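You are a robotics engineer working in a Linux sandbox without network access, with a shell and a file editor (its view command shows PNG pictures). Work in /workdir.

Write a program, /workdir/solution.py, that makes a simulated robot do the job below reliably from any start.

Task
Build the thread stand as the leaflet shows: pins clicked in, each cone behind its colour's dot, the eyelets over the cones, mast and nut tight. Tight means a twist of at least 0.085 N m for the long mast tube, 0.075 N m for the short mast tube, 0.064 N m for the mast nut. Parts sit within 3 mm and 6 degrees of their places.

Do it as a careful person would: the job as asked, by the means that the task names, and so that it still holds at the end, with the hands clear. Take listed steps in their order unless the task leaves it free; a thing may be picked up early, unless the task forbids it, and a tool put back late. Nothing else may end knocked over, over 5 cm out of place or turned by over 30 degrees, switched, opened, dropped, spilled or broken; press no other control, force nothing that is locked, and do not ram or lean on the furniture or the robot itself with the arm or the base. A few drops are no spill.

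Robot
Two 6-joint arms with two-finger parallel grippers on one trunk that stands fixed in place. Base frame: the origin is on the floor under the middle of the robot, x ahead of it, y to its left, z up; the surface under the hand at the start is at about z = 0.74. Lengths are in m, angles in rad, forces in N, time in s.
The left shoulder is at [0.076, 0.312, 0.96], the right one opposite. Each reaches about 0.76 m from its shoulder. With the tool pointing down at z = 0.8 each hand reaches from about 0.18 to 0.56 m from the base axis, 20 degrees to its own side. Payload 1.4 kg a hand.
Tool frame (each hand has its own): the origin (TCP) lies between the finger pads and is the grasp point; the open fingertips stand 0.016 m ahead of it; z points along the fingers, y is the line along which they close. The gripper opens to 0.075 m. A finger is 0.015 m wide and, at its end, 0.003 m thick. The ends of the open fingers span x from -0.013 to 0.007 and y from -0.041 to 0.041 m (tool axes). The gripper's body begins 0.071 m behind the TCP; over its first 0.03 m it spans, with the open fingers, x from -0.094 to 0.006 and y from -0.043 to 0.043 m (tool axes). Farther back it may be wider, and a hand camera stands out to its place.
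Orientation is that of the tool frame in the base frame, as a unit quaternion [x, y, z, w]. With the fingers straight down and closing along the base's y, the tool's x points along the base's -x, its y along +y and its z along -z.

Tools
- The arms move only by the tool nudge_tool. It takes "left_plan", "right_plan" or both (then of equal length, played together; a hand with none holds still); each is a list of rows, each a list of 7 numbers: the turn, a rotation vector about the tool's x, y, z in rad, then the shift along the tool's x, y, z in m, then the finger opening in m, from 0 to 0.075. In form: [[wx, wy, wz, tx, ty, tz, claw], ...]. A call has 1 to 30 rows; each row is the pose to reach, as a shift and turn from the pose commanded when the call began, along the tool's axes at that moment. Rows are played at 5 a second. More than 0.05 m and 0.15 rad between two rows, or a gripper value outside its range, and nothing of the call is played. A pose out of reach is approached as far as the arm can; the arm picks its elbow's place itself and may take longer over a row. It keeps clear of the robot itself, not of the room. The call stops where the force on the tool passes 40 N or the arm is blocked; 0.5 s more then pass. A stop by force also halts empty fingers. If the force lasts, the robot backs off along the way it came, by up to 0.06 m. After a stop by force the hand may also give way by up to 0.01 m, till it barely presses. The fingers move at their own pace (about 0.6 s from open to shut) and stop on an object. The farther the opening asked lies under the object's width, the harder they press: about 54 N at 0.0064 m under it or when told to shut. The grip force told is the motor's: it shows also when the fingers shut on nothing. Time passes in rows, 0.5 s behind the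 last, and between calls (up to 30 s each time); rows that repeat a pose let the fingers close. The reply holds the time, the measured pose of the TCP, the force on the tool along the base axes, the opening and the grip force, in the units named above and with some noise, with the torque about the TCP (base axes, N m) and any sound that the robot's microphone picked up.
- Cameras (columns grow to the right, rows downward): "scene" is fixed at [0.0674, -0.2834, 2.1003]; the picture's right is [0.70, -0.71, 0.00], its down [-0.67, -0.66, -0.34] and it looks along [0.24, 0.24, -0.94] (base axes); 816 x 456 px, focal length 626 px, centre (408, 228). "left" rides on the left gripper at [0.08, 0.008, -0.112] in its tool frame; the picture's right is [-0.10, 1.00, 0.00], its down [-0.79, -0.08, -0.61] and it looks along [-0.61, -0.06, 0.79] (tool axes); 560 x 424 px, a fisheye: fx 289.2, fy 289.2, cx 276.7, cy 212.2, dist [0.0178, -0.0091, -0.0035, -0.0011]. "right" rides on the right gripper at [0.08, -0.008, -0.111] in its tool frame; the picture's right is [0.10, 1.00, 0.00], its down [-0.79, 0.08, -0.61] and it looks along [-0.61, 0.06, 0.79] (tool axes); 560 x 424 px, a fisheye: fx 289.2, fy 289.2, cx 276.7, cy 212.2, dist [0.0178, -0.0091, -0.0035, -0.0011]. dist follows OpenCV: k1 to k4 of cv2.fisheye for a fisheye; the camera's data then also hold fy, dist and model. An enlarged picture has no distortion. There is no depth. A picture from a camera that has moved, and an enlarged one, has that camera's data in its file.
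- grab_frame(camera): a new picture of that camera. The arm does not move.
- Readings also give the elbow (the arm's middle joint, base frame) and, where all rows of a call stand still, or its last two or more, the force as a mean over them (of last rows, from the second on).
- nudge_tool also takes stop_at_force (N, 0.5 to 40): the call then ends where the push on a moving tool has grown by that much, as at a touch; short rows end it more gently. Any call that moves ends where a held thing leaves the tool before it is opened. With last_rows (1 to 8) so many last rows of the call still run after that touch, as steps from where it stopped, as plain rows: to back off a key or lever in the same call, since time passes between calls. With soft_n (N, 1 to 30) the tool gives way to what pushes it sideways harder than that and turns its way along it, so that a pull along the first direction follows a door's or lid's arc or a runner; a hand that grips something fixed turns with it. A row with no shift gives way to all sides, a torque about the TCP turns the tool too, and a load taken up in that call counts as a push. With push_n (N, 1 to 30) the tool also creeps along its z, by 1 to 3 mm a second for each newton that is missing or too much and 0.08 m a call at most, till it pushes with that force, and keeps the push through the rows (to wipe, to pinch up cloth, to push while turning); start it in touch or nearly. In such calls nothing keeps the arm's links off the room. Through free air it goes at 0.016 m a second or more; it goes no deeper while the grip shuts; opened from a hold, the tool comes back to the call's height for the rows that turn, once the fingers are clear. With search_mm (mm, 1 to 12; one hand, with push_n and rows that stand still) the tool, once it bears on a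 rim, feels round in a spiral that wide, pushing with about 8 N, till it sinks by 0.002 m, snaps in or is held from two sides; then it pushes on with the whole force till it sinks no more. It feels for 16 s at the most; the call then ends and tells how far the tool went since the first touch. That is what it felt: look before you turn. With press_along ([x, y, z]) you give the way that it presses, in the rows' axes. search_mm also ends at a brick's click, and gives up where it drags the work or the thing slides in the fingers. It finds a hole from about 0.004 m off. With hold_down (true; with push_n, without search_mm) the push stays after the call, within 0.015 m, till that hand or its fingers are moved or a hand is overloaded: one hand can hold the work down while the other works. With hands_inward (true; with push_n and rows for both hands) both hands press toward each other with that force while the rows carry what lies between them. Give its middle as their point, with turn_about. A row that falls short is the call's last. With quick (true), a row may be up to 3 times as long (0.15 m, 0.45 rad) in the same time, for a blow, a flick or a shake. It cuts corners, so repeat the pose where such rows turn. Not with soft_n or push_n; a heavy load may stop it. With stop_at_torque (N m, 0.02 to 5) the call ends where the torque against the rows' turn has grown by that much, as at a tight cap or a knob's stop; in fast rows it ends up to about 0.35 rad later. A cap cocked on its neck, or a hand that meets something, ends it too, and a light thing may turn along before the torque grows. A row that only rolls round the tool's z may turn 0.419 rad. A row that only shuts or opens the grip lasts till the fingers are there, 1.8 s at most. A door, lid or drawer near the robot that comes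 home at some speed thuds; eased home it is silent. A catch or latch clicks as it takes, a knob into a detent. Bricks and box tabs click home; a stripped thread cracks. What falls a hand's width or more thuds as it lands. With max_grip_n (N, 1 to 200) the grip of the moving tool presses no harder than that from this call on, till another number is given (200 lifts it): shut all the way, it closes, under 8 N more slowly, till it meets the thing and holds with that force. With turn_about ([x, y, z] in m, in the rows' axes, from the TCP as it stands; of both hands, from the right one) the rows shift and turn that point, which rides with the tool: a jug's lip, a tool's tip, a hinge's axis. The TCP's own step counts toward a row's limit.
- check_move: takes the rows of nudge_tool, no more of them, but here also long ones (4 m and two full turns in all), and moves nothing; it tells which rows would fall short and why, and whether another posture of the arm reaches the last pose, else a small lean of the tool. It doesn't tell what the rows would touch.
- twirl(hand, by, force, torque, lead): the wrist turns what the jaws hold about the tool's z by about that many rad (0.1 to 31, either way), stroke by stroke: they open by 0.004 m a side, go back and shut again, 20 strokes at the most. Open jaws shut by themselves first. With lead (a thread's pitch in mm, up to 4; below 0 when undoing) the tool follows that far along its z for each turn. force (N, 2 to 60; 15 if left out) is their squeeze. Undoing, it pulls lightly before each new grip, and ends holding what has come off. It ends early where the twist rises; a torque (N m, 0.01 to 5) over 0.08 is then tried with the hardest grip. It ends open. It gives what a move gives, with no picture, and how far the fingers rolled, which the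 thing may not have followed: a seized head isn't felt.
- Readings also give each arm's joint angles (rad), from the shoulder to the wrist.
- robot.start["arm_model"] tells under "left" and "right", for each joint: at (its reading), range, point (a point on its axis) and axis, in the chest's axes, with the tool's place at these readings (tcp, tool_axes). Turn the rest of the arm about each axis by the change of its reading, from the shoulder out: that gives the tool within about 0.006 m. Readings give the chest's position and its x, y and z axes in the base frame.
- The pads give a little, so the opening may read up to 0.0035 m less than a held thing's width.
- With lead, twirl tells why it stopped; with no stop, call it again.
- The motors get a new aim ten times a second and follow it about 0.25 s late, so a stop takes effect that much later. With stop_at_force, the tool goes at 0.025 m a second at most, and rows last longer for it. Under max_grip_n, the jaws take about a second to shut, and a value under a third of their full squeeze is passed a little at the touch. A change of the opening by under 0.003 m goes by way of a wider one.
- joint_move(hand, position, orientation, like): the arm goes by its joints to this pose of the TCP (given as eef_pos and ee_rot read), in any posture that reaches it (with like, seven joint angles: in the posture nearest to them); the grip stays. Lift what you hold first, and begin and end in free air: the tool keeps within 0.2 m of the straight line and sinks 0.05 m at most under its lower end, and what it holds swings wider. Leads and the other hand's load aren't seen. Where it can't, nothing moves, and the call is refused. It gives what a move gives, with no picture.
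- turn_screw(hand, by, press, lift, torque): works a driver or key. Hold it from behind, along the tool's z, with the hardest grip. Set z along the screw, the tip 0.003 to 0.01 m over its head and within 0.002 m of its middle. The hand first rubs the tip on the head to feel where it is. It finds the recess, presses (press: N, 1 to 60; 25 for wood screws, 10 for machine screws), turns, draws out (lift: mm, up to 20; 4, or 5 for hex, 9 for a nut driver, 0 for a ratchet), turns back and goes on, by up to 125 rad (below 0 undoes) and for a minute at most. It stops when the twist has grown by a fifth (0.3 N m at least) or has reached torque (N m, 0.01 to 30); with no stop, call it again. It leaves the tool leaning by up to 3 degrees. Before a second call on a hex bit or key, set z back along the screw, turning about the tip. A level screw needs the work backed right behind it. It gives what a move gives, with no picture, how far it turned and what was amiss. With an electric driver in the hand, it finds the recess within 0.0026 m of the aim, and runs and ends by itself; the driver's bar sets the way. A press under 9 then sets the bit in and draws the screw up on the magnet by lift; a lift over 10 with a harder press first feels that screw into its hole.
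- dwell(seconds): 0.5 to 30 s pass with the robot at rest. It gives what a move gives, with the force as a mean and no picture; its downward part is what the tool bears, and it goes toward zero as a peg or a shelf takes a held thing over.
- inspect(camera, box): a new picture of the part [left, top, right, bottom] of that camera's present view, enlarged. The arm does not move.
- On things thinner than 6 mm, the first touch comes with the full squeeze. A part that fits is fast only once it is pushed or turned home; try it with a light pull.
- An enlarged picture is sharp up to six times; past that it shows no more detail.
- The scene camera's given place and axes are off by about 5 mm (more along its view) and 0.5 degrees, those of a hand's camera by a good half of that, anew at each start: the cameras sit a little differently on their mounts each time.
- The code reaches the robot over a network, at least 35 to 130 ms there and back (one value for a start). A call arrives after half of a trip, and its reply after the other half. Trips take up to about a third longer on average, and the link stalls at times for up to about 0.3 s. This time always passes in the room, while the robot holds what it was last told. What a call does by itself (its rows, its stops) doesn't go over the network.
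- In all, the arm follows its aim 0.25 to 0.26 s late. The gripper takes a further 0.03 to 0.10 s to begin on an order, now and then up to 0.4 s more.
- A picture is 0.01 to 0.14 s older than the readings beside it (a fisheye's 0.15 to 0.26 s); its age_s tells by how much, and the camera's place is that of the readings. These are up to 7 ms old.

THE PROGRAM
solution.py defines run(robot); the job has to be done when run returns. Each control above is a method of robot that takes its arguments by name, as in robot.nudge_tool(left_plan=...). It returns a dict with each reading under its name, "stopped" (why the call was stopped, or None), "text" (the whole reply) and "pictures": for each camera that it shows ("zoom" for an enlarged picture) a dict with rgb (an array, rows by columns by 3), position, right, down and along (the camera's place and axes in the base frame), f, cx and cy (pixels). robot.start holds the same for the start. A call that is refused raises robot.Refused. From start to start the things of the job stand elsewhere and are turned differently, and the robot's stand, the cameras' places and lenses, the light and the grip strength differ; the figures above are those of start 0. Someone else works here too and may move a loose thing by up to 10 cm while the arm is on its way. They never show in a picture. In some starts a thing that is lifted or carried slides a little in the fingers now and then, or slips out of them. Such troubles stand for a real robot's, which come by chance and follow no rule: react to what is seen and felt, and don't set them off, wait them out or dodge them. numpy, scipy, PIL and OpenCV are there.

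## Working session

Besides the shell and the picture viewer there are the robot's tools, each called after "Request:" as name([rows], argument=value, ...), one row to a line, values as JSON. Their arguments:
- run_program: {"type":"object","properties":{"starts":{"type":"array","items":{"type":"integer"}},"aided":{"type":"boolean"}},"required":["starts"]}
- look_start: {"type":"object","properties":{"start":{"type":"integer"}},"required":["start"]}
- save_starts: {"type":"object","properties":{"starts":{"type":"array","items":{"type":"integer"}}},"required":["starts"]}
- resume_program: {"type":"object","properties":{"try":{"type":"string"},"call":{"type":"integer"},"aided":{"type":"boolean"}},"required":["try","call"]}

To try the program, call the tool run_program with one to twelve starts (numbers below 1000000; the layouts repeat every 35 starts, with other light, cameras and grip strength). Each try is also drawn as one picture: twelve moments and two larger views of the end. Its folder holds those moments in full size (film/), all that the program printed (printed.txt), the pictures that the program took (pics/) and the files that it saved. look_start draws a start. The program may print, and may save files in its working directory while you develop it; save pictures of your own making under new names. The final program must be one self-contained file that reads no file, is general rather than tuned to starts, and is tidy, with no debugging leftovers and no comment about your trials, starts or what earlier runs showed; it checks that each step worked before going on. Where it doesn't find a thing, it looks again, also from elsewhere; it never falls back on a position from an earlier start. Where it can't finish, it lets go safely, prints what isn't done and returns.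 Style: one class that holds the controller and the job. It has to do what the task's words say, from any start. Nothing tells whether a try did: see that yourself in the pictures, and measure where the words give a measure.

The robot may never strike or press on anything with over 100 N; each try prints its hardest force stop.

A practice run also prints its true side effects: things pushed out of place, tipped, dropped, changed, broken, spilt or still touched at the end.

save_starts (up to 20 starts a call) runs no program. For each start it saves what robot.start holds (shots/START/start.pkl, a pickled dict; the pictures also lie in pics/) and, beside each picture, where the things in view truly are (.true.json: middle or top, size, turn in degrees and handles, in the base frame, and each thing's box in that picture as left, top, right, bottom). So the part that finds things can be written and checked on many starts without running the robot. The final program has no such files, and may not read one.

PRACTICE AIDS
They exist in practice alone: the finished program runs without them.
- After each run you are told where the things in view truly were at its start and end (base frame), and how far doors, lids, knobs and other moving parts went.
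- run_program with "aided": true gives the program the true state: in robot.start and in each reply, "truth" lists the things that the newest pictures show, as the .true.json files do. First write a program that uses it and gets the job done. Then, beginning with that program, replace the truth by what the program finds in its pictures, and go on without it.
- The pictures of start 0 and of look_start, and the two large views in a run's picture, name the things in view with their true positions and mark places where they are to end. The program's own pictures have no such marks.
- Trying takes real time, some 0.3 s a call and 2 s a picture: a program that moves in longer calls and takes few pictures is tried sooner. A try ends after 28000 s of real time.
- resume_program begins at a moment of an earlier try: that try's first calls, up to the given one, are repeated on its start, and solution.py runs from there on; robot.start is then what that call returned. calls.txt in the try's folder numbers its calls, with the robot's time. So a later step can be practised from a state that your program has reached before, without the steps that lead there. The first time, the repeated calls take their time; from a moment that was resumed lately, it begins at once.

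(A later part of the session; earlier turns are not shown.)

Request:
run_program(starts=[321,322,332,337,316,323,344,348], aided=true)

```text
start 321: the program ran to its end; ended at 626 s after 328 calls; force stops 0; side effects: none; picture: runs/029_start321/film.png
truly, at the start (base frame, m): cone holder middle [0.453, 0.375, 0.757], turned -141.0 degrees; cone holder middle [0.297, 0.229, 0.768], turned 27.0 degrees; cone holder middle [0.328, 0.359, 0.762], turned -45.0 degrees; cone holder middle [0.229, 0.09, 0.757], turned -65.0 degrees; overlock cone middle [0.4, -0.245, 0.801], turned -90.0 degrees; overlock cone middle [0.315, -0.16, 0.801], turned -90.0 degrees; overlock cone middle [0.315, -0.245, 0.801], turned -90.0 degrees; overlock cone middle [0.4, -0.16, 0.801], turned -90.0 degrees; thread guide arm middle [0.337, 0.02, 0.766], turned -90.0 degrees; spool pin middle [0.46, 0.2, 0.801], turned -90.0 degrees; spool pin middle [0.46, 0.248, 0.801], turned -90.0 degrees; spool pin middle [0.51, 0.224, 0.801], turned -90.0 degrees; spool pin middle [0.51, 0.272, 0.801], turned -90.0 degrees; long mast tube middle [0.5, -0.16, 0.814], turned -90.0 degrees; short mast tube middle [0.5, -0.23, 0.803], turned -90.0 degrees; mast nut middle [0.529, 0.316, 0.758], turned -27.0 degrees
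truly, at the end (base frame, m): cone holder middle [0.453, 0.375, 0.757], turned -141.0 degrees; cone holder middle [0.297, 0.229, 0.768], turned 27.0 degrees; cone holder middle [0.328, 0.359, 0.762], turned -45.0 degrees; cone holder middle [0.229, 0.09, 0.757], turned -65.0 degrees; overlock cone middle [0.4, -0.245, 0.801], turned -90.0 degrees; overlock cone middle [0.315, -0.16, 0.801], turned -90.0 degrees; overlock cone middle [0.315, -0.245, 0.801], turned -90.0 degrees; overlock cone middle [0.4, -0.16, 0.801], turned -90.0 degrees; thread guide arm middle [0.337, 0.02, 0.766], turned -90.0 degrees; spool pin middle [0.46, 0.2, 0.801], turned -90.0 degrees; spool pin middle [0.46, 0.248, 0.801], turned -90.0 degrees; spool pin middle [0.51, 0.224, 0.801], turned -90.0 degrees; spool pin middle [0.51, 0.272, 0.801], turned -90.0 degrees; long mast tube middle [0.5, -0.16, 0.814], turned -90.0 degrees; short mast tube middle [0.5, -0.23, 0.803], turned -90.0 degrees; mast nut middle [0.529, 0.316, 0.758], turned -27.0 degrees
truly, parts that move: white mailer left inner wall turns from 90 (shut) to 0 (open) degrees: 0 at the start, 0 to 0 on the way, 0 at the end; white mailer left wall top turns from 90 (shut) to 0 (open) degrees: 0 at the start, 0 to 0 on the way, 0 at the end

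start 322: the program ran to its end; ended at 1631 s after 911 calls; force stops 0; side effects: none; picture: runs/029_start322/film.png
truly, at the start (base frame, m): cone holder middle [0.296, 0.369, 0.757], turned 40.0 degrees; cone holder middle [0.421, 0.362, 0.757], turned -140.0 degrees; cone holder middle [0.271, 0.168, 0.768], turned 25.0 degrees; cone holder middle [0.176, 0.321, 0.757], turned -105.0 degrees; overlock cone middle [0.345, -0.229, 0.801], turned 6.0 degrees; overlock cone middle [0.265, -0.16, 0.801], turned -90.0 degrees; overlock cone middle [0.265, -0.245, 0.801], turned -90.0 degrees; overlock cone middle [0.35, -0.16, 0.801], turned -90.0 degrees; thread guide arm middle [0.287, 0.02, 0.766], turned -90.0 degrees; spool pin middle [0.41, 0.2, 0.801], turned -90.0 degrees; spool pin middle [0.41, 0.248, 0.801], turned -90.0 degrees; spool pin middle [0.46, 0.224, 0.801], turned -90.0 degrees; spool pin middle [0.46, 0.272, 0.801], turned -90.0 degrees; long mast tube middle [0.45, -0.16, 0.814], turned -90.0 degrees; short mast tube middle [0.45, -0.23, 0.803], turned -90.0 degrees; mast nut middle [0.48, 0.3, 0.758], turned -90.0 degrees
truly, at the end (base frame, m): cone holder middle [0.405, -0.014, 0.789], turned -30.0 degrees; cone holder middle [0.406, 0.052, 0.789], turned 150.0 degrees; cone holder middle [0.405, -0.078, 0.789], turned 25.0 degrees; cone holder middle [0.341, 0.267, 0.768], turned 171.0 degrees; overlock cone middle [0.345, -0.229, 0.801], turned 6.0 degrees; overlock cone middle [0.265, -0.16, 0.801], turned -90.0 degrees; overlock cone middle [0.265, -0.245, 0.801], turned -90.0 degrees; overlock cone middle [0.35, -0.16, 0.801], turned -90.0 degrees; thread guide arm middle [0.287, 0.02, 0.766], turned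 -90.0 degrees; spool pin middle [0.404, 0.117, 0.808], turned -99.0 degrees; spool pin middle [0.405, -0.014, 0.807], turned -19.0 degrees; spool pin middle [0.406, 0.052, 0.807], turned -94.0 degrees; spool pin middle [0.405, -0.078, 0.807], turned -84.0 degrees; long mast tube middle [0.449, 0.019, 0.833], turned -91.0 degrees; short mast tube middle [0.449, 0.019, 0.936], turned -80.0 degrees; mast nut middle [0.48, 0.3, 0.758], turned -90.0 degrees
truly, parts that move: white mailer left inner wall turns from 90 (shut) to 0 (open) degrees: 0 at the start, 0 to 0 on the way, 0 at the end

start 332: the program ran to its end; ended at 1886 s after 1051 calls; force stops 0; side effects: none; picture: runs/029_start332/film.png
truly, at the start (base frame, m): cone holder middle [0.377, 0.21, 0.768], turned -2.0 degrees; cone holder middle [0.605, 0.329, 0.757], turned 155.0 degrees; cone holder middle [0.564, 0.39, 0.757], turned 77.0 degrees; cone holder middle [0.371, 0.368, 0.757], turned 0.0 degrees; overlock cone middle [0.4, -0.245, 0.801], turned -90.0 degrees; overlock cone middle [0.315, -0.16, 0.801], turned -90.0 degrees; overlock cone middle [0.315, -0.245, 0.801], turned -90.0 degrees; overlock cone middle [0.4, -0.16, 0.801], turned -90.0 degrees; thread guide arm middle [0.337, 0.02, 0.766], turned -90.0 degrees; spool pin middle [0.46, 0.2, 0.801], turned -90.0 degrees; spool pin middle [0.46, 0.248, 0.801], turned -90.0 degrees; spool pin middle [0.51, 0.224, 0.801], turned -90.0 degrees; spool pin middle [0.51, 0.272, 0.801], turned -90.0 degrees; long mast tube middle [0.5, -0.16, 0.814], turned -90.0 degrees; short mast tube middle [0.5, -0.23, 0.803], turned -90.0 degrees; mast nut middle [0.545, 0.297, 0.758], turned -87.0 degrees
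truly, at the end (base frame, m): overlock cone middle [0.456, 0.117, 0.819], turned 16.0 degrees; overlock cone middle [0.454, 0.05, 0.819], turned -69.0 degrees; overlock cone middle [0.454, -0.011, 0.819], turned -110.0 degrees; overlock cone middle [0.455, -0.077, 0.819], turned -90.0 degrees; thread guide arm middle [0.477, 0.02, 0.971], turned -91.0 degrees; long mast tube middle [0.498, 0.02, 0.833], turned -90.0 degrees; short mast tube middle [0.498, 0.02, 0.936], turned -85.0 degrees; mast nut middle [0.498, 0.02, 0.985], turned 110.0 degrees
truly, parts that move: white mailer left inner wall turns from 90 (shut) to 0 (open) degrees: 0 at the start, 0 to 0 on the way, 0 at the end

start 337: the program ran to its end; ended at 1928 s after 1123 calls; force stops 0; side effects: none; picture: runs/029_start337/film.png
truly, at the start (base frame, m): cone holder middle [0.47, 0.327, 0.757], turned -113.0 degrees; cone holder middle [0.508, 0.235, 0.757], turned 31.0 degrees; cone holder middle [0.184, 0.301, 0.764], turned -23.0 degrees; cone holder middle [0.406, 0.308, 0.762], turned 75.0 degrees; overlock cone middle [0.3, -0.295, 0.801], turned -90.0 degrees; overlock cone middle [0.215, -0.21, 0.801], turned -90.0 degrees; overlock cone middle [0.215, -0.295, 0.801], turned -90.0 degrees; overlock cone middle [0.3, -0.21, 0.801], turned -90.0 degrees; thread guide arm middle [0.237, -0.03, 0.766], turned -90.0 degrees; spool pin middle [0.36, 0.15, 0.801], turned -90.0 degrees; spool pin middle [0.36, 0.198, 0.801], turned -90.0 degrees; spool pin middle [0.41, 0.174, 0.801], turned -90.0 degrees; spool pin middle [0.41, 0.222, 0.801], turned -90.0 degrees; long mast tube middle [0.4, -0.21, 0.814], turned -90.0 degrees; short mast tube middle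 [0.4, -0.28, 0.803], turned -90.0 degrees; mast nut middle [0.43, 0.25, 0.758], turned -90.0 degrees
truly, at the end (base frame, m): overlock cone middle [0.354, 0.068, 0.819], turned -100.0 degrees; overlock cone middle [0.353, 0.002, 0.819], turned -50.0 degrees; overlock cone middle [0.355, -0.063, 0.819], turned 40.0 degrees; overlock cone middle [0.354, -0.129, 0.819], turned -90.0 degrees; thread guide arm middle [0.377, -0.031, 0.971], turned -90.0 degrees; long mast tube middle [0.397, -0.03, 0.833], turned -80.0 degrees; short mast tube middle [0.397, -0.03, 0.936], turned -40.0 degrees; mast nut middle [0.397, -0.03, 0.985], turned 42.0 degrees

start 316: the program ran to its end; ended at 2515 s after 1681 calls; force stops 0; side effects: none; picture: runs/029_start316/film.png
truly, at the start (base frame, m): cone holder middle [0.298, 0.25, 0.763], turned -159.0 degrees; cone holder middle [0.319, 0.034, 0.768], turned -150.0 degrees; cone holder middle [0.297, 0.163, 0.762], turned 140.0 degrees; cone holder middle [0.513, 0.318, 0.757], turned 78.0 degrees; overlock cone middle [0.45, -0.295, 0.801], turned -90.0 degrees; overlock cone middle [0.365, -0.21, 0.801], turned -90.0 degrees; overlock cone middle [0.365, -0.295, 0.801], turned -90.0 degrees; overlock cone middle [0.45, -0.21, 0.801], turned -90.0 degrees; thread guide arm middle [0.387, -0.03, 0.766], turned -90.0 degrees; spool pin middle [0.51, 0.15, 0.801], turned -90.0 degrees; spool pin middle [0.51, 0.198, 0.801], turned -90.0 degrees; spool pin middle [0.56, 0.174, 0.801], turned -90.0 degrees; spool pin middle [0.56, 0.222, 0.801], turned -90.0 degrees; long mast tube middle [0.55, -0.21, 0.814], turned -90.0 degrees; short mast tube middle [0.55, -0.28, 0.803], turned -90.0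 degrees; mast nut middle [0.58, 0.25, 0.758], turned -90.0 degrees
truly, at the end (base frame, m): overlock cone middle [0.507, 0.067, 0.819], turned -100.0 degrees; overlock cone middle [0.506, 0.001, 0.819], turned -75.0 degrees; overlock cone middle [0.506, -0.062, 0.819], turned -85.0 degrees; overlock cone middle [0.506, -0.129, 0.819], turned -100.0 degrees; thread guide arm middle [0.53, -0.026, 0.971], turned -102.0 degrees; long mast tube middle [0.549, -0.031, 0.833], turned -75.0 degrees; short mast tube middle [0.549, -0.031, 0.936], turned -111.0 degrees; mast nut middle [0.58, -0.028, 0.763], turned -54.0 degrees

start 323: the program ran to its end; ended at 1666 s after 1060 calls; force stops 0; side effects: none; picture: runs/029_start323/film.png
truly, at the start (base frame, m): cone holder middle [0.413, 0.341, 0.757], turned -180.0 degrees; cone holder middle [0.21, 0.292, 0.764], turned -119.0 degrees; cone holder middle [0.527, 0.32, 0.757], turned 78.0 degrees; cone holder middle [0.217, 0.163, 0.768], turned 104.0 degrees; overlock cone middle [0.35, -0.295, 0.801], turned -90.0 degrees; overlock cone middle [0.265, -0.21, 0.801], turned -90.0 degrees; overlock cone middle [0.247, -0.306, 0.801], turned -67.0 degrees; overlock cone middle [0.35, -0.21, 0.801], turned -90.0 degrees; thread guide arm middle [0.287, -0.03, 0.766], turned -90.0 degrees; spool pin middle [0.41, 0.15, 0.801], turned -90.0 degrees; spool pin middle [0.41, 0.198, 0.801], turned -90.0 degrees; spool pin middle [0.46, 0.174, 0.801], turned -90.0 degrees; spool pin middle [0.46, 0.222, 0.801], turned -90.0 degrees; long mast tube middle [0.45, -0.21, 0.814], turned -90.0 degrees; short mast tube middle [0.45, -0.28, 0.803], turned -90.0 degrees; mast nut middle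 [0.47, 0.264, 0.758], turned -6.0 degrees
truly, at the end (base frame, m): cone holder middle [0.403, 0.066, 0.79], turned -11.0 degrees; cone holder middle [0.405, 0.003, 0.789], turned -149.0 degrees; overlock cone middle [0.35, -0.295, 0.801], turned -90.0 degrees; overlock cone middle [0.323, -0.157, 0.773], turned -25.0 degrees; overlock cone middle [0.405, -0.062, 0.819], turned 3.0 degrees; overlock cone middle [0.406, -0.128, 0.819], turned -95.0 degrees; thread guide arm middle [0.284, -0.027, 0.766], turned -90.0 degrees; spool pin middle [0.404, -0.063, 0.807], turned -55.0 degrees; spool pin middle [0.404, -0.128, 0.807], turned -85.0 degrees; spool pin middle [0.404, 0.003, 0.807], turned -159.0 degrees; spool pin middle [0.403, 0.065, 0.807], turned -137.0 degrees; long mast tube middle [0.448, -0.03, 0.833], turned -80.0 degrees; short mast tube middle [0.448, -0.03, 0.936], turned -56.0 degrees; mast nut middle [0.47, 0.264, 0.758], turned -6.0 degrees

start 344: the program ran to its end; ended at 1977 s after 1129 calls; force stops 0; side effects: none; picture: runs/029_start344/film.png
truly, at the start (base frame, m): cone holder middle [0.511, 0.31, 0.757], turned 41.0 degrees; cone holder middle [0.248, 0.141, 0.763], turned -96.0 degrees; cone holder middle [0.252, -0.107, 0.764], turned -20.0 degrees; cone holder middle [0.245, 0.068, 0.762], turned 70.0 degrees; overlock cone middle [0.4, -0.295, 0.801], turned -90.0 degrees; overlock cone middle [0.315, -0.21, 0.801], turned -90.0 degrees; overlock cone middle [0.315, -0.295, 0.801], turned -90.0 degrees; overlock cone middle [0.4, -0.21, 0.801], turned -90.0 degrees; thread guide arm middle [0.337, -0.03, 0.766], turned -90.0 degrees; spool pin middle [0.46, 0.15, 0.801], turned -90.0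 degrees; spool pin middle [0.46, 0.198, 0.801], turned -90.0 degrees; spool pin middle [0.51, 0.174, 0.801], turned -90.0 degrees; spool pin middle [0.51, 0.222, 0.801], turned -90.0 degrees; long mast tube middle [0.5, -0.21, 0.814], turned -90.0 degrees; short mast tube middle [0.5, -0.28, 0.803], turned -90.0 degrees; mast nut middle [0.548, 0.229, 0.758], turned 157.0 degrees
truly, at the end (base frame, m): cone holder middle [0.454, 0.067, 0.789], turned -26.0 degrees; overlock cone middle [0.454, 0.068, 0.819], turned -105.0 degrees; overlock cone middle [0.455, 0.0, 0.819], turned -69.0 degrees; overlock cone middle [0.455, -0.062, 0.819], turned -85.0 degrees; overlock cone middle [0.455, -0.129, 0.819], turned -80.0 degrees; thread guide arm middle [0.478, -0.031, 0.971], turned -91.0 degrees; spool pin middle [0.454, 0.067, 0.807], turned -100.0 degrees; long mast tube middle [0.498, -0.031, 0.833], turned -80.0 degrees; short mast tube middle [0.498, -0.031, 0.936], turned -56.0 degrees; mast nut middle [0.498, -0.031, 0.985], turned 18.0 degrees

start 348: the program ran to its end; ended at 1853 s after 1079 calls; force stops 0; side effects: none; picture: runs/029_start348/film.png
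truly, at the start (base frame, m): cone holder middle [0.41, 0.408, 0.762], turned -162.0 degrees; cone holder middle [0.246, 0.268, 0.762], turned 41.0 degrees; cone holder middle [0.549, 0.408, 0.763], turned 81.0 degrees; cone holder middle [0.244, 0.133, 0.757], turned 143.0 degrees; overlock cone middle [0.4, -0.195, 0.801], turned -90.0 degrees; overlock cone middle [0.315, -0.11, 0.801], turned -90.0 degrees; overlock cone middle [0.298, -0.203, 0.801], turned -41.0 degrees; overlock cone middle [0.4, -0.11, 0.801], turned -90.0 degrees; thread guide arm middle [0.337, 0.07, 0.766], turned -90.0 degrees; spool pin middle [0.46, 0.25, 0.801], turned -90.0 degrees; spool pin middle [0.46, 0.298, 0.801], turned -90.0 degrees; spool pin middle [0.51, 0.274, 0.801], turned -90.0 degrees; spool pin middle [0.51, 0.322, 0.801], turned -90.0 degrees; long mast tube middle [0.5, -0.11, 0.814], turned -90.0 degrees; short mast tube middle [0.5, -0.18, 0.803], turned -90.0 degrees; mast nut middle [0.53, 0.35, 0.758], turned -90.0 degrees
truly, at the end (base frame, m): overlock cone middle [0.452, 0.167, 0.819], turned -89.0 degrees; overlock cone middle [0.453, 0.102, 0.819], turned -75.0 degrees; overlock cone middle [0.454, 0.04, 0.819], turned -40.0 degrees; overlock cone middle [0.454, -0.026, 0.819], turned -90.0 degrees; thread guide arm middle [0.476, 0.071, 0.971], turned -90.0 degrees; long mast tube middle [0.497, 0.071, 0.833], turned -95.0 degrees; short mast tube middle [0.497, 0.071, 0.936], turned -90.0 degrees; mast nut middle [0.497, 0.071, 0.985], turned 71.0 degrees
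```

```bash
cd /workdir; ls; wc -l src/*.py; cat /tmp/s.py | head -50; for s in 321; do echo == $s; tail -40 runs/029_start$s/out.txt | cut -c1-260; done
```

```text
__pycache__
an.py
build.sh
cam.py
core.py
dev.py
dry.py
ed.py
exp.py
fake.py
k1.py
kin.py
marks.py
mont.py
old_m_class.py
pics
runs
shots
solution.py
src
start0
tab.py
tile.py
v1.py
v2.py
   217 src/a_geom.py
   111 src/b_marks.py
   302 src/c_shapes.py
   239 src/d_finding.py
    72 src/e_kit.py
   585 src/m_class.py
   120 src/n_plan.py
   412 src/o_job.py
  2058 total
import re,sys
for f in sys.argv[1:]:
    out=[]; extra=[]
    for l in open(f):
        if re.match(r'^[a-z].* t \d',l) and 'call' in l: out.append([l.split(' t ')[0]+('*' if 'array' in l else ''),''])
        elif not out: continue
        elif l.startswith('  pick'): out[-1][1]+='(%s)'%l.split()[-2]
        elif l.startswith('  hover'): out[-1][1]+='h'
        elif l.startswith('   held'): out[-1][1]+=l.split()[1]
        elif 'PECK' in l: out[-1][1]+='P'
        elif 'WIGGLE' in l: out[-1][1]+='W'
        elif l.startswith('    closer'): out[-1][1]+='c'
        elif l.startswith('   cand'): out[-1][1]+='?'
        elif l.startswith('  seen'): out[-1][1]+='s'
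        elif l.startswith('  tighten'): out[-1][1]+='T'
        elif l.startswith('  plate'): out[-1][1]+=' plate'+re.sub(r'\s+',' ',l[l.index('['):].strip())
        elif '!!' in l: out[-1][1]+='!'
        elif 'heard' in l: out[-1][1]+='<'+l.split('heard ')[1].split(' call')[0].replace('snap','S')+'>'
        elif l.startswith(('Stopped','While','Trace')): extra.append(l.strip())
    print(f.split('/')[1],'; '.join(a+b for a,b in out),*extra)
== 321
trunk 2 [-461.1  -20.6 -769. ] [-457.2  -20.6 -769. ] 0.06 354
   cand cone yellow [ -53. -265.   32.] 0 0.63 TRUE [-2.4 -0.5  0. ] tilt 0 yaw -90
   cand cone green [-138. -181.   32.] 0 0.63 TRUE [-2.1  0.7  0. ] tilt 0 yaw -90
   cand cone red [-138. -266.   32.] 0 0.6 TRUE [-2.2  1.   0. ] tilt 0 yaw -90
   cand cone blue [ -54. -181.   32.] 0 0.69 TRUE [-1.2  0.7  0. ] tilt 0 yaw -90
   cand holder None [ -1. 356. -12.] 0 0.77 TRUE [-0.9 -1.3  0.2] tilt 0 yaw -141
   cand holder None [-157.  211.   -1.] 0 0.72 TRUE [-0.9 -1.9  0.2] tilt 0 yaw 27
   cand holder None [-126.  341.   -7.] 17 0.72 TRUE [-0.9 -2.3  0.2] tilt 19 yaw -45
    closer ['left'] 3 [-125.   341.4   -4.5] 18 0.42 TRUE [-2.  -2.4 -2.5] tilt 19 yaw -45
   cand holder None [ 61. 296.  -0.] 100 0.31 TRUE [-62.6  58.8 -11.8] tilt 0 yaw -141
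    closer ['left'] 3 [ 79.8 294.   -0.5] 0 0.10 TRUE [-81.8  61.  -11.5] tilt 0 yaw -141
   cand nut None [ 70. 296.  -8.] 17 0.61 TRUE [ 3.9  0.3 -3.1] tilt 0 yaw -27
    closer ['left'] 3 [ 75.  298.2 -11.6] 1 0.43 TRUE [-1.  -2.2  0.6] tilt 0 yaw -27
   cand arm None [-118.   -1.    0.] 0 0.78 TRUE [-0.3  0.5 -3.5] tilt 0 yaw -90
   cand long tube None [  45. -179.   46.] 1 0.55 TRUE [-0.4 -1.5 -0.8] tilt 0 yaw -90
    closer ['right'] 3 [  47.6 -178.6   43.3] 0 0.53 TRUE [-2.6 -1.4  1.7] tilt 0 yaw -90
   cand short tube None [  46. -248.   33.] 1 0.56 TRUE [-1.4 -1.8  0.5] tilt 0 yaw -90
    closer ['right'] 3 [  48.8 -249.    32.5] 0 0.65 TRUE [-3.8 -1.   1.5] tilt 0 yaw -90
   cand pin None [ 56. 253.  31.] 2 0.52 TRUE [-1.  -1.   1.3] tilt 0 yaw -90
    closer ['left'] 3 [ 56.3 253.9  31.4] 0 0.56 TRUE [-1.3 -1.9  0.6] tilt 0 yaw -90
   cand pin None [  6. 180.  28.] 1 0.48 TRUE [-1.3 -0.4  4.3] tilt 0 yaw -90
    closer ['left'] 3 [  6.1 179.7  32.2] 1 0.50 TRUE [-1.1  0.3 -0.2] tilt 0 yaw -90
   cand pin None [ 56. 204.  28.] 1 0.46 TRUE [-0.8  0.3  3.5] tilt 0 yaw -90
    closer ['left'] 3 [ 56.8 205.8  34.2] 1 0.51 TRUE [-1.8 -1.8 -2.2] tilt 0 yaw -90
   cand pin None [  7. 229.  28.] 2 0.46 TRUE [-2.1 -0.6  3.8] tilt 0 yaw -90
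    closer ['left'] 3 [  7.1 230.3  32.7] 0 0.51 TRUE [-2.1 -2.3 -0.7] tilt 0 yaw -90
   cand holder None [-224.   75.  -11.] 100 0.38 TRUE [-2.  -5.4 -0.6] tilt 97 yaw -65
    closer ['right'] 3 [-225.6   72.2  -10.2] 102 0.19 TRUE [-0.4 -2.2 -1.8] tilt 97 yaw -65
   cand holder None [-216.   71.   -6.] 21 0.35 TRUE [-9.5 -0.7 -5.7] tilt 97 yaw -65
    closer ['left'] 3 [-217.1   72.1   -4.7] 19 0.14 TRUE [-8.9 -2.1 -7.3] tilt 97 yaw -65
   cand holder None [-220.   70.   -7.] 18 0.36 TRUE [-5.8 -0.5 -5. ] tilt 97 yaw -65
    closer ['left'] 3 [-223.2   77.1  -11.6] 97 0.20 TRUE [-2.8 -7.1 -0.4] tilt 97 yaw -65
   !! call 309 right hand out of reach, approached as far as the arm can: row 12 (row 12: the arm would meet the robot's body; short by 0.012 m and 0.07 rad)
   !! call 312 right hand out of reach, approached as far as the arm can: row 12 (row 12: the arm would meet the robot's body; short by 0.014 m and 0.052 rad)
   !! call 324 right hand out of reach, approached as far as the arm can: row 6 (row 6: the arm would meet the robot's body; short by 0.016 m and 0.07 rad)
   !! call 325 right hand out of reach, approached as far as the arm can: row 2 (row 2: the arm would meet the robot's body; short by 0.018 m and 0.14 rad)
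Stopped: a holder is not to be found. Not done: long tube, short tube, pin, pin, pin, pin, holder, holder, holder, holder, blue cone, red cone, green cone, yellow cone, arm, nut.
```

```bash
cd /workdir; cat src/a_geom.py src/b_marks.py
```

```text
"""Builds the thread stand with two soft arms and their hand cameras.

Everything is worked out in the frame of the stand's base plate: the origin is the middle of
the row of holes, on the plate's top; x points away from the dots and z up.
"""
import functools
import itertools
from types import SimpleNamespace as Record

import cv2
import numpy as np
from scipy.optimize import least_squares
from scipy.ndimage import gaussian_filter1d
from scipy.spatial import ConvexHull
from scipy.spatial.distance import cdist
from scipy.spatial.transform import Rotation

SIDES = ('left', 'right')
OTHER = {'left': 'right', 'right': 'left'}
SIGN = {'left': 1, 'right': -1}
UP = np.array([0.0, 0.0, 1.0])
DEG = np.pi / 180
OPEN = 0.075


# ---------------------------------------------------------------- poses

def unit(v):
    v = np.asarray(v, float)
    return v / (np.linalg.norm(v, axis=-1, keepdims=True) + 1e-12)


def spin(vector):
    return Rotation.from_rotvec(vector).as_matrix()


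def spin_of(matrix):
    return Rotation.from_matrix(matrix).as_rotvec()


def about(axis, angle):
    """Rotation matrices about coordinate axis 0, 1 or 2, for any array of angles."""
    angle = np.asarray(angle, float)
    i, j = (axis + 1) % 3, (axis + 2) % 3
    out = np.zeros(angle.shape + (3, 3))
    out[..., axis, axis] = 1
    out[..., i, i] = out[..., j, j] = np.cos(angle)
    out[..., j, i] = np.sin(angle)
    out[..., i, j] = -out[..., j, i]
    return out


def pose(place=(0, 0, 0), turn=np.eye(3)):
    place, turn = np.asarray(place, float), np.asarray(turn, float)
    out = np.zeros(np.broadcast_shapes(place.shape[:-1], turn.shape[:-2]) + (4, 4))
    out[..., :3, :3], out[..., :3, 3], out[..., 3, 3] = turn, place, 1
    return out


def inverse(frame):
    turn = np.swapaxes(frame[..., :3, :3], -1, -2)
    return pose(-(turn @ frame[..., :3, 3:])[..., 0], turn)


def carry(frame, points):
    """Points given in a frame (or in a stack of frames), in that frame's parent."""
    points = np.asarray(points, float)
    if points.ndim == 1:
        return frame[..., :3, :3] @ points + frame[..., :3, 3]
    return points @ np.swapaxes(frame[..., :3, :3], -1, -2) + frame[..., None, :3, 3]


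def shifted(frame, by):
    return pose(frame[..., :3, 3] + by, frame[..., :3, :3])


def swung(frame, centre, angle):
    """A frame turned about the vertical through a point."""
    turn = about(2, angle)
    return pose(centre - turn @ centre, turn) @ frame


def pointed(frame, place, axis):
    """A frame moved to a place with its z along an axis, turned as little as that needs."""
    hinge = np.cross(frame[:3, 2], axis)
    return pose(place, spin(unit(hinge) * np.arctan2(np.linalg.norm(hinge), frame[:3, 2] @ axis)) @ frame[:3, :3])


def leaning(heading, lean):
    """Tool orientation: fingers down, then leaned toward a heading; they close level."""
    return about(2, heading) @ about(1, np.pi - np.asarray(lean))


def apart(a, b):
    """Distance and angle between two poses."""
    return (np.linalg.norm(a[..., :3, 3] - b[..., :3, 3], axis=-1),
            np.linalg.norm(spin_of(np.swapaxes(a[..., :3, :3], -1, -2) @ b[..., :3, :3]), axis=-1))


def between(a, b, shares):
    shares = np.asarray(shares, float)[:, None]
    turn = spin_of(b[:3, :3] @ a[:3, :3].T)
    return pose(a[:3, 3] + shares * (b[:3, 3] - a[:3, 3]), spin(shares * turn) @ a[:3, :3])


# ---------------------------------------------------------------- the arm's links

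def links_of(start, side):
    """Link lengths and joint limits, from the arm model put into its zero posture."""
    model, joints = start['arm_model'][side], [0, 1, 3, 4, 5, 6]
    at, limits, points, axes = (np.array(model[k], float)[joints] for k in ('at', 'range', 'point', 'axis'))
    zero = np.array([0, 0, 0, 0, np.pi / 2, 0])
    frame, where, ways = pose(start['chest position'], np.array(start['chest axes']).T), [], []
    for point, axis, angle in zip(points, unit(axes), zero - at):
        where.append(carry(frame, point))
        ways.append(frame[:3, :3] @ axis)
        turn = spin(axis * angle)
        frame = frame @ pose(point - turn @ point, turn)
    signs = np.sign([way[k] for way, k in zip(ways, (2, 1, 1, 1, 0, 2))])
    wrist = np.array([where[5][0], where[5][1], where[4][2]])
    flat = np.array([1, 0, 1])
    return Record(foot=np.array([*where[0][:2], where[1][2]]), shoulder=where[1][0] - where[0][0],
                  upper=(where[2] - where[1]) * flat, fore=(where[3] - where[2]) * flat,
                  neck=(wrist - where[3]) * flat, hand=carry(frame, model['tcp']) - wrist,
                  limits=np.sort((limits - zero[:, None]) * signs[:, None], axis=1))


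def forward(links, q, joints=False):
    """Tool poses for joint angles; with joints, also shoulder, elbow and both wrist points."""
    q = np.asarray(q, float)
    plane, pitch = about(2, q[..., 0]), np.cumsum(q[..., 1:4], axis=-1)
    chain = [links.foot + plane[..., 0] * links.shoulder]
    for k, link in enumerate((links.upper, links.fore, links.neck)):
        turn = plane @ about(1, pitch[..., k])
        chain.append(chain[-1] + turn @ link)
    turn = turn @ about(0, q[..., 4]) @ about(2, q[..., 5])
    tool = pose(chain[-1] + turn @ links.hand, turn)
    return (tool, np.stack(chain, axis=-2)) if joints else tool


def backward(links, tool):
    """Joint angles for tool poses, and the room left to the nearest limit (negative: out of reach)."""
    wrist = tool[..., :3, 3] - tool[..., :3, :3] @ links.hand - links.foot
    heading = np.arctan2(wrist[..., 1], wrist[..., 0])
    local = about(2, -heading) @ tool[..., :3, :3]
    pitch = np.arctan2(local[..., 0, 2], local[..., 2, 2]) % (2 * np.pi)
    wag = np.arcsin(np.clip(-local[..., 1, 2], -1, 1))
    roll = np.arctan2(local[..., 1, 0], local[..., 1, 1])
    neck = about(1, pitch) @ links.neck
    out = np.hypot(wrist[..., 0], wrist[..., 1]) - links.shoulder - neck[..., 0]
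    rise = wrist[..., 2] - neck[..., 2]
    a, b, span = np.linalg.norm(links.upper), np.linalg.norm(links.fore), np.hypot(out, rise)
    bend = np.arccos(np.clip((span ** 2 - a * a - b * b) / (2 * a * b), -1, 1))
    lift = np.arctan2(out, rise) - np.arctan2(b * np.sin(bend), a + b * np.cos(bend))
    upper, fore = (np.arctan2(link[0], link[2]) for link in (links.upper, links.fore))
    shoulder, elbow = lift - upper, bend - fore + upper
    q = np.stack([heading, shoulder, elbow, pitch - shoulder - elbow, wag, roll], axis=-1)
    room = np.minimum(q - links.limits[:, 0], links.limits[:, 1] - q).min(axis=-1)
    room = np.minimum(room, np.where(span < a + b, bend - 0.25, -0.25 + 5 * (a + b - span)))
    return q, np.minimum(room, 3 * (np.hypot(wrist[..., 0], wrist[..., 1]) - 0.1))


# ---------------------------------------------------------------- cameras

def to_pixels(view, local):
    """Pixels of points given in the camera's own axes."""
    if view.bend is None:
        return local[..., :2] / np.maximum(local[..., 2:], 1e-4) * view.f + view.centre
    off = np.hypot(local[..., 0], local[..., 1]) + 1e-12
    angle = np.minimum(np.arctan2(off, local[..., 2]), 1.45)
    return local[..., :2] * (angle * np.polyval(view.bend, angle ** 2) / off * view.f)[..., None] + view.centre


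def project(view, points):
    return to_pixels(view, (np.asarray(points) - view.pose[:3, 3]) @ view.pose[:3, :3])


def local_rays(view, pixels):
    flat = (np.asarray(pixels, float) - view.centre) / view.f
    if view.bend is None:
        return unit(np.concatenate([flat, np.ones_like(flat[..., :1])], axis=-1))
    off = angle = np.linalg.norm(flat, axis=-1, keepdims=True) + 1e-12
    for _ in range(6):
        angle = off / np.polyval(view.bend, angle ** 2)
    return np.concatenate([flat * np.sin(angle) / off, np.cos(angle)], axis=-1)


def rays(view, pixels):
    return local_rays(view, pixels) @ view.pose[:3, :3].T


def on_level(view, pixels, height):
    way = rays(view, pixels)
    return view.pose[:3, 3] + way * (height - view.pose[2, 3]) / np.minimum(way[..., 2:], -1e-3)


def in_picture(view, pixels, margin=3):
    size = np.array(view.rgb.shape[1::-1])
    inside = ((pixels > margin) & (pixels < size - 1 - margin)).all(axis=-1)
    return inside if view.bend is None else inside & (np.linalg.norm(pixels - view.centre, axis=-1) < view.f - margin)


def sample(image, pixels):
    """An image's values at a two-dimensional array of pixels."""
    pixels = np.asarray(pixels, np.float32)
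    if pixels.size == 0:
        return np.zeros(pixels.shape[:2] + image.shape[2:], np.float32)
    return np.float32(cv2.remap(image, pixels[..., 0], pixels[..., 1], cv2.INTER_LINEAR, borderMode=cv2.BORDER_REPLICATE))


def view_of(picture):
    axes = np.array([picture['right'], picture['down'], picture['along']], float).T
    bend = np.r_[np.asarray(picture['dist'])[::-1], 1] if picture.get('model') == 'fisheye' else None
    return Record(rgb=np.array(picture['rgb'], np.uint8), f=float(picture['f']), bend=bend, maps={}, reach=0.5,
                  centre=np.array([picture['cx'], picture['cy']], float) - 0.5,
                  told=pose(picture['position'], Rotation.from_matrix(axes).as_matrix()))
def mm(v): return np.round(np.asarray(v) * 1000, 1)  #DBG


# ---------------------------------------------------------------- the base plate's marks

COLOURS = ('yellow', 'green', 'red', 'blue')
HOLES = np.array([[0.0, 0.065 * k, 0.0] for k in (1.5, 0.5, -0.5, -1.5)])
MARKS = np.vstack([HOLES + [-0.036, 0, 0.0003], HOLES - 0.0003 * UP])
MARK_KINDS = COLOURS + ('hole',) * 4
MARK_RADII = (0.006,) * 4 + (0.004,) * 4


def colour_name(share):
    """Names a spot by its red, green and blue as shares of the white around it."""
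    red, green, blue = share
    if max(share) - min(share) < 0.1:
        return 'hole'
    if red > max(0.7, blue + 0.2) and green > blue + 0.15:
        return 'yellow'
    if red > max(green + 0.1, blue):
        return 'red'
    if blue > max(green, red + 0.1):
        return 'blue'
    return 'green' if green > red else 'hole'


def spots(rgb, size):
    """Spots up to size pixels wide on plain white: middle, colour name, area and roundness."""
    rgb = np.float32(rgb)
    pale = cv2.GaussianBlur(rgb.min(axis=2), (0, 0), 0.6)
    ground = cv2.morphologyEx(pale, cv2.MORPH_CLOSE, np.ones((size, size), np.uint8))
    count, labels, boxes, _ = cv2.connectedComponentsWithStats(((pale < 0.72 * ground) & (ground > 70)).astype(np.uint8))
    found = []
    for label, (x, y, w, h, area) in enumerate(boxes[1:count], 1):
        rim = 4 + min(w, h) // 9
        if area < max(4, 0.4 * w * h) or min(x, y, pale.shape[1] - x - w, pale.shape[0] - y - h) < rim:
            continue
        window = np.s_[y - rim:y + h + rim, x - rim:x + w + rim]
        inside, patch = labels[window] == label, rgb[window]
        away = cv2.distanceTransform((~inside).astype(np.uint8), cv2.DIST_L2, 3)
        ring = patch[(away > rim / 2 - 0.1) & (away < rim - 0.5)]
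        white = np.median(ring, axis=0)
        if white.min() < max(70, 0.7 * white.max()) or np.percentile(ring.min(axis=1), 10) < 0.8 * white.min():
            continue
        dark = np.maximum(1 - (patch / white).min(axis=2), 1e-3)
        core = inside & (dark >= np.percentile(dark[inside], 50))
        weight = np.clip((dark / np.median(dark[core]) - 0.2) / 0.6, 0, 1) * (away < rim / 2)
        grid = np.mgrid[window][::-1].reshape(2, -1)
        widths = np.linalg.eigvalsh(np.cov(grid, aweights=weight.ravel()))
        found.append(Record(at=grid @ weight.ravel() / weight.sum(), area=weight.sum(),
                            kind=colour_name(np.median(patch[core] / white, axis=0)),
                            round=np.sqrt(max(widths[0], 0) / widths[1])))
    return found


def plate_in(view, height):
    """The plate's pose in a view's frame, from the pattern of its marks alone; None if not there."""
    found = spots(view.rgb, 41)
    if len(found) < 6:
        return None
    places = on_level(view, np.array([s.at for s in found]), height)[:, :2] @ [1, 1j]
    marks, alike = MARKS[:, :2] @ [1, 1j], np.array([[s.kind == kind for s in found] for kind in MARK_KINDS])
    best, answer = 4.5, None
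    for a, b in itertools.combinations(range(4), 2):
        for i, j in itertools.product(np.flatnonzero(alike[a]), np.flatnonzero(alike[b])):
            scale = (places[j] - places[i]) / (marks[b] - marks[a])
            origin = places[i] - scale * marks[a]
            miss = (np.abs((origin + scale * marks)[:, None] - places) + ~alike).min(axis=1)
            score = np.clip(1.2 - miss / 0.012, 0, 1).sum()
            if 0.8 < abs(scale) < 1.25 and score > best:
                best, answer = score, pose([origin.real, origin.imag, height], about(2, np.angle(scale)))
    return answer


def match_marks(view):
    """Pairs marks with spots where the camera's pose may be off by several degrees."""
    found = spots(view.rgb, 41)
    if len(found) < 5:
        return [], None
    pixels = np.array([s.at for s in found])
    seen, due = rays(view, pixels), unit(MARKS - view.pose[:3, 3])
    alike = np.array([[s.kind == kind for s in found] for kind in MARK_KINDS])
    best, answer = 3.5, ([], None)
    for (a, i), (b, j) in itertools.combinations(np.argwhere(alike & (due @ seen.T > np.cos(0.15))), 2):
        if a == b or i == j:
            continue
        turn = Rotation.align_vectors(due[[a, b]], seen[[i, j]])[0]
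        miss = np.linalg.norm(due[:, None] - turn.apply(seen), axis=2) + ~alike
        score = np.clip(1 - miss.min(axis=1) / 0.04, 0, 1).sum()
        if score > best and turn.magnitude() < 0.16:
            hits = np.flatnonzero(miss.min(axis=1) < 0.03)
            best, answer = score, (list(hits), pixels[miss[hits].argmin(axis=1)])
    return answer


def measure_marks(view, wanted):
    """The pixels of those wanted marks that show whole near where they are due."""
    step, half = 0.0004, 60
    grid = np.pad((np.mgrid[:2 * half + 1, :2 * half + 1][::-1].transpose(1, 2, 0) - half) * step, ((0, 0), (0, 0), (0, 1)))
    hits, pixels = [], []
    for k in wanted:
        sight = MARKS[k] - view.pose[:3, 3]
        size = 2 * MARK_RADII[k] * view.f * -sight[2] / (sight @ sight)
        if size < 2.5 or not in_picture(view, project(view, MARKS[k] + grid[45:76:30, 45:76:30])).all():
            continue
        for spot in spots(sample(view.rgb, project(view, MARKS[k] + grid)), 51):
            off = np.r_[(spot.at - half) * step, 0]
            share = spot.area * step ** 2 / (np.pi * MARK_RADII[k] ** 2)
            if spot.kind == MARK_KINDS[k] and 0.75 < share < 1.4 and spot.round > 0.8 and np.linalg.norm(off) < 0.015:
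                hits.append(k)
                pixels.append(project(view, MARKS[k] + off))
    return hits, np.array(pixels)
```

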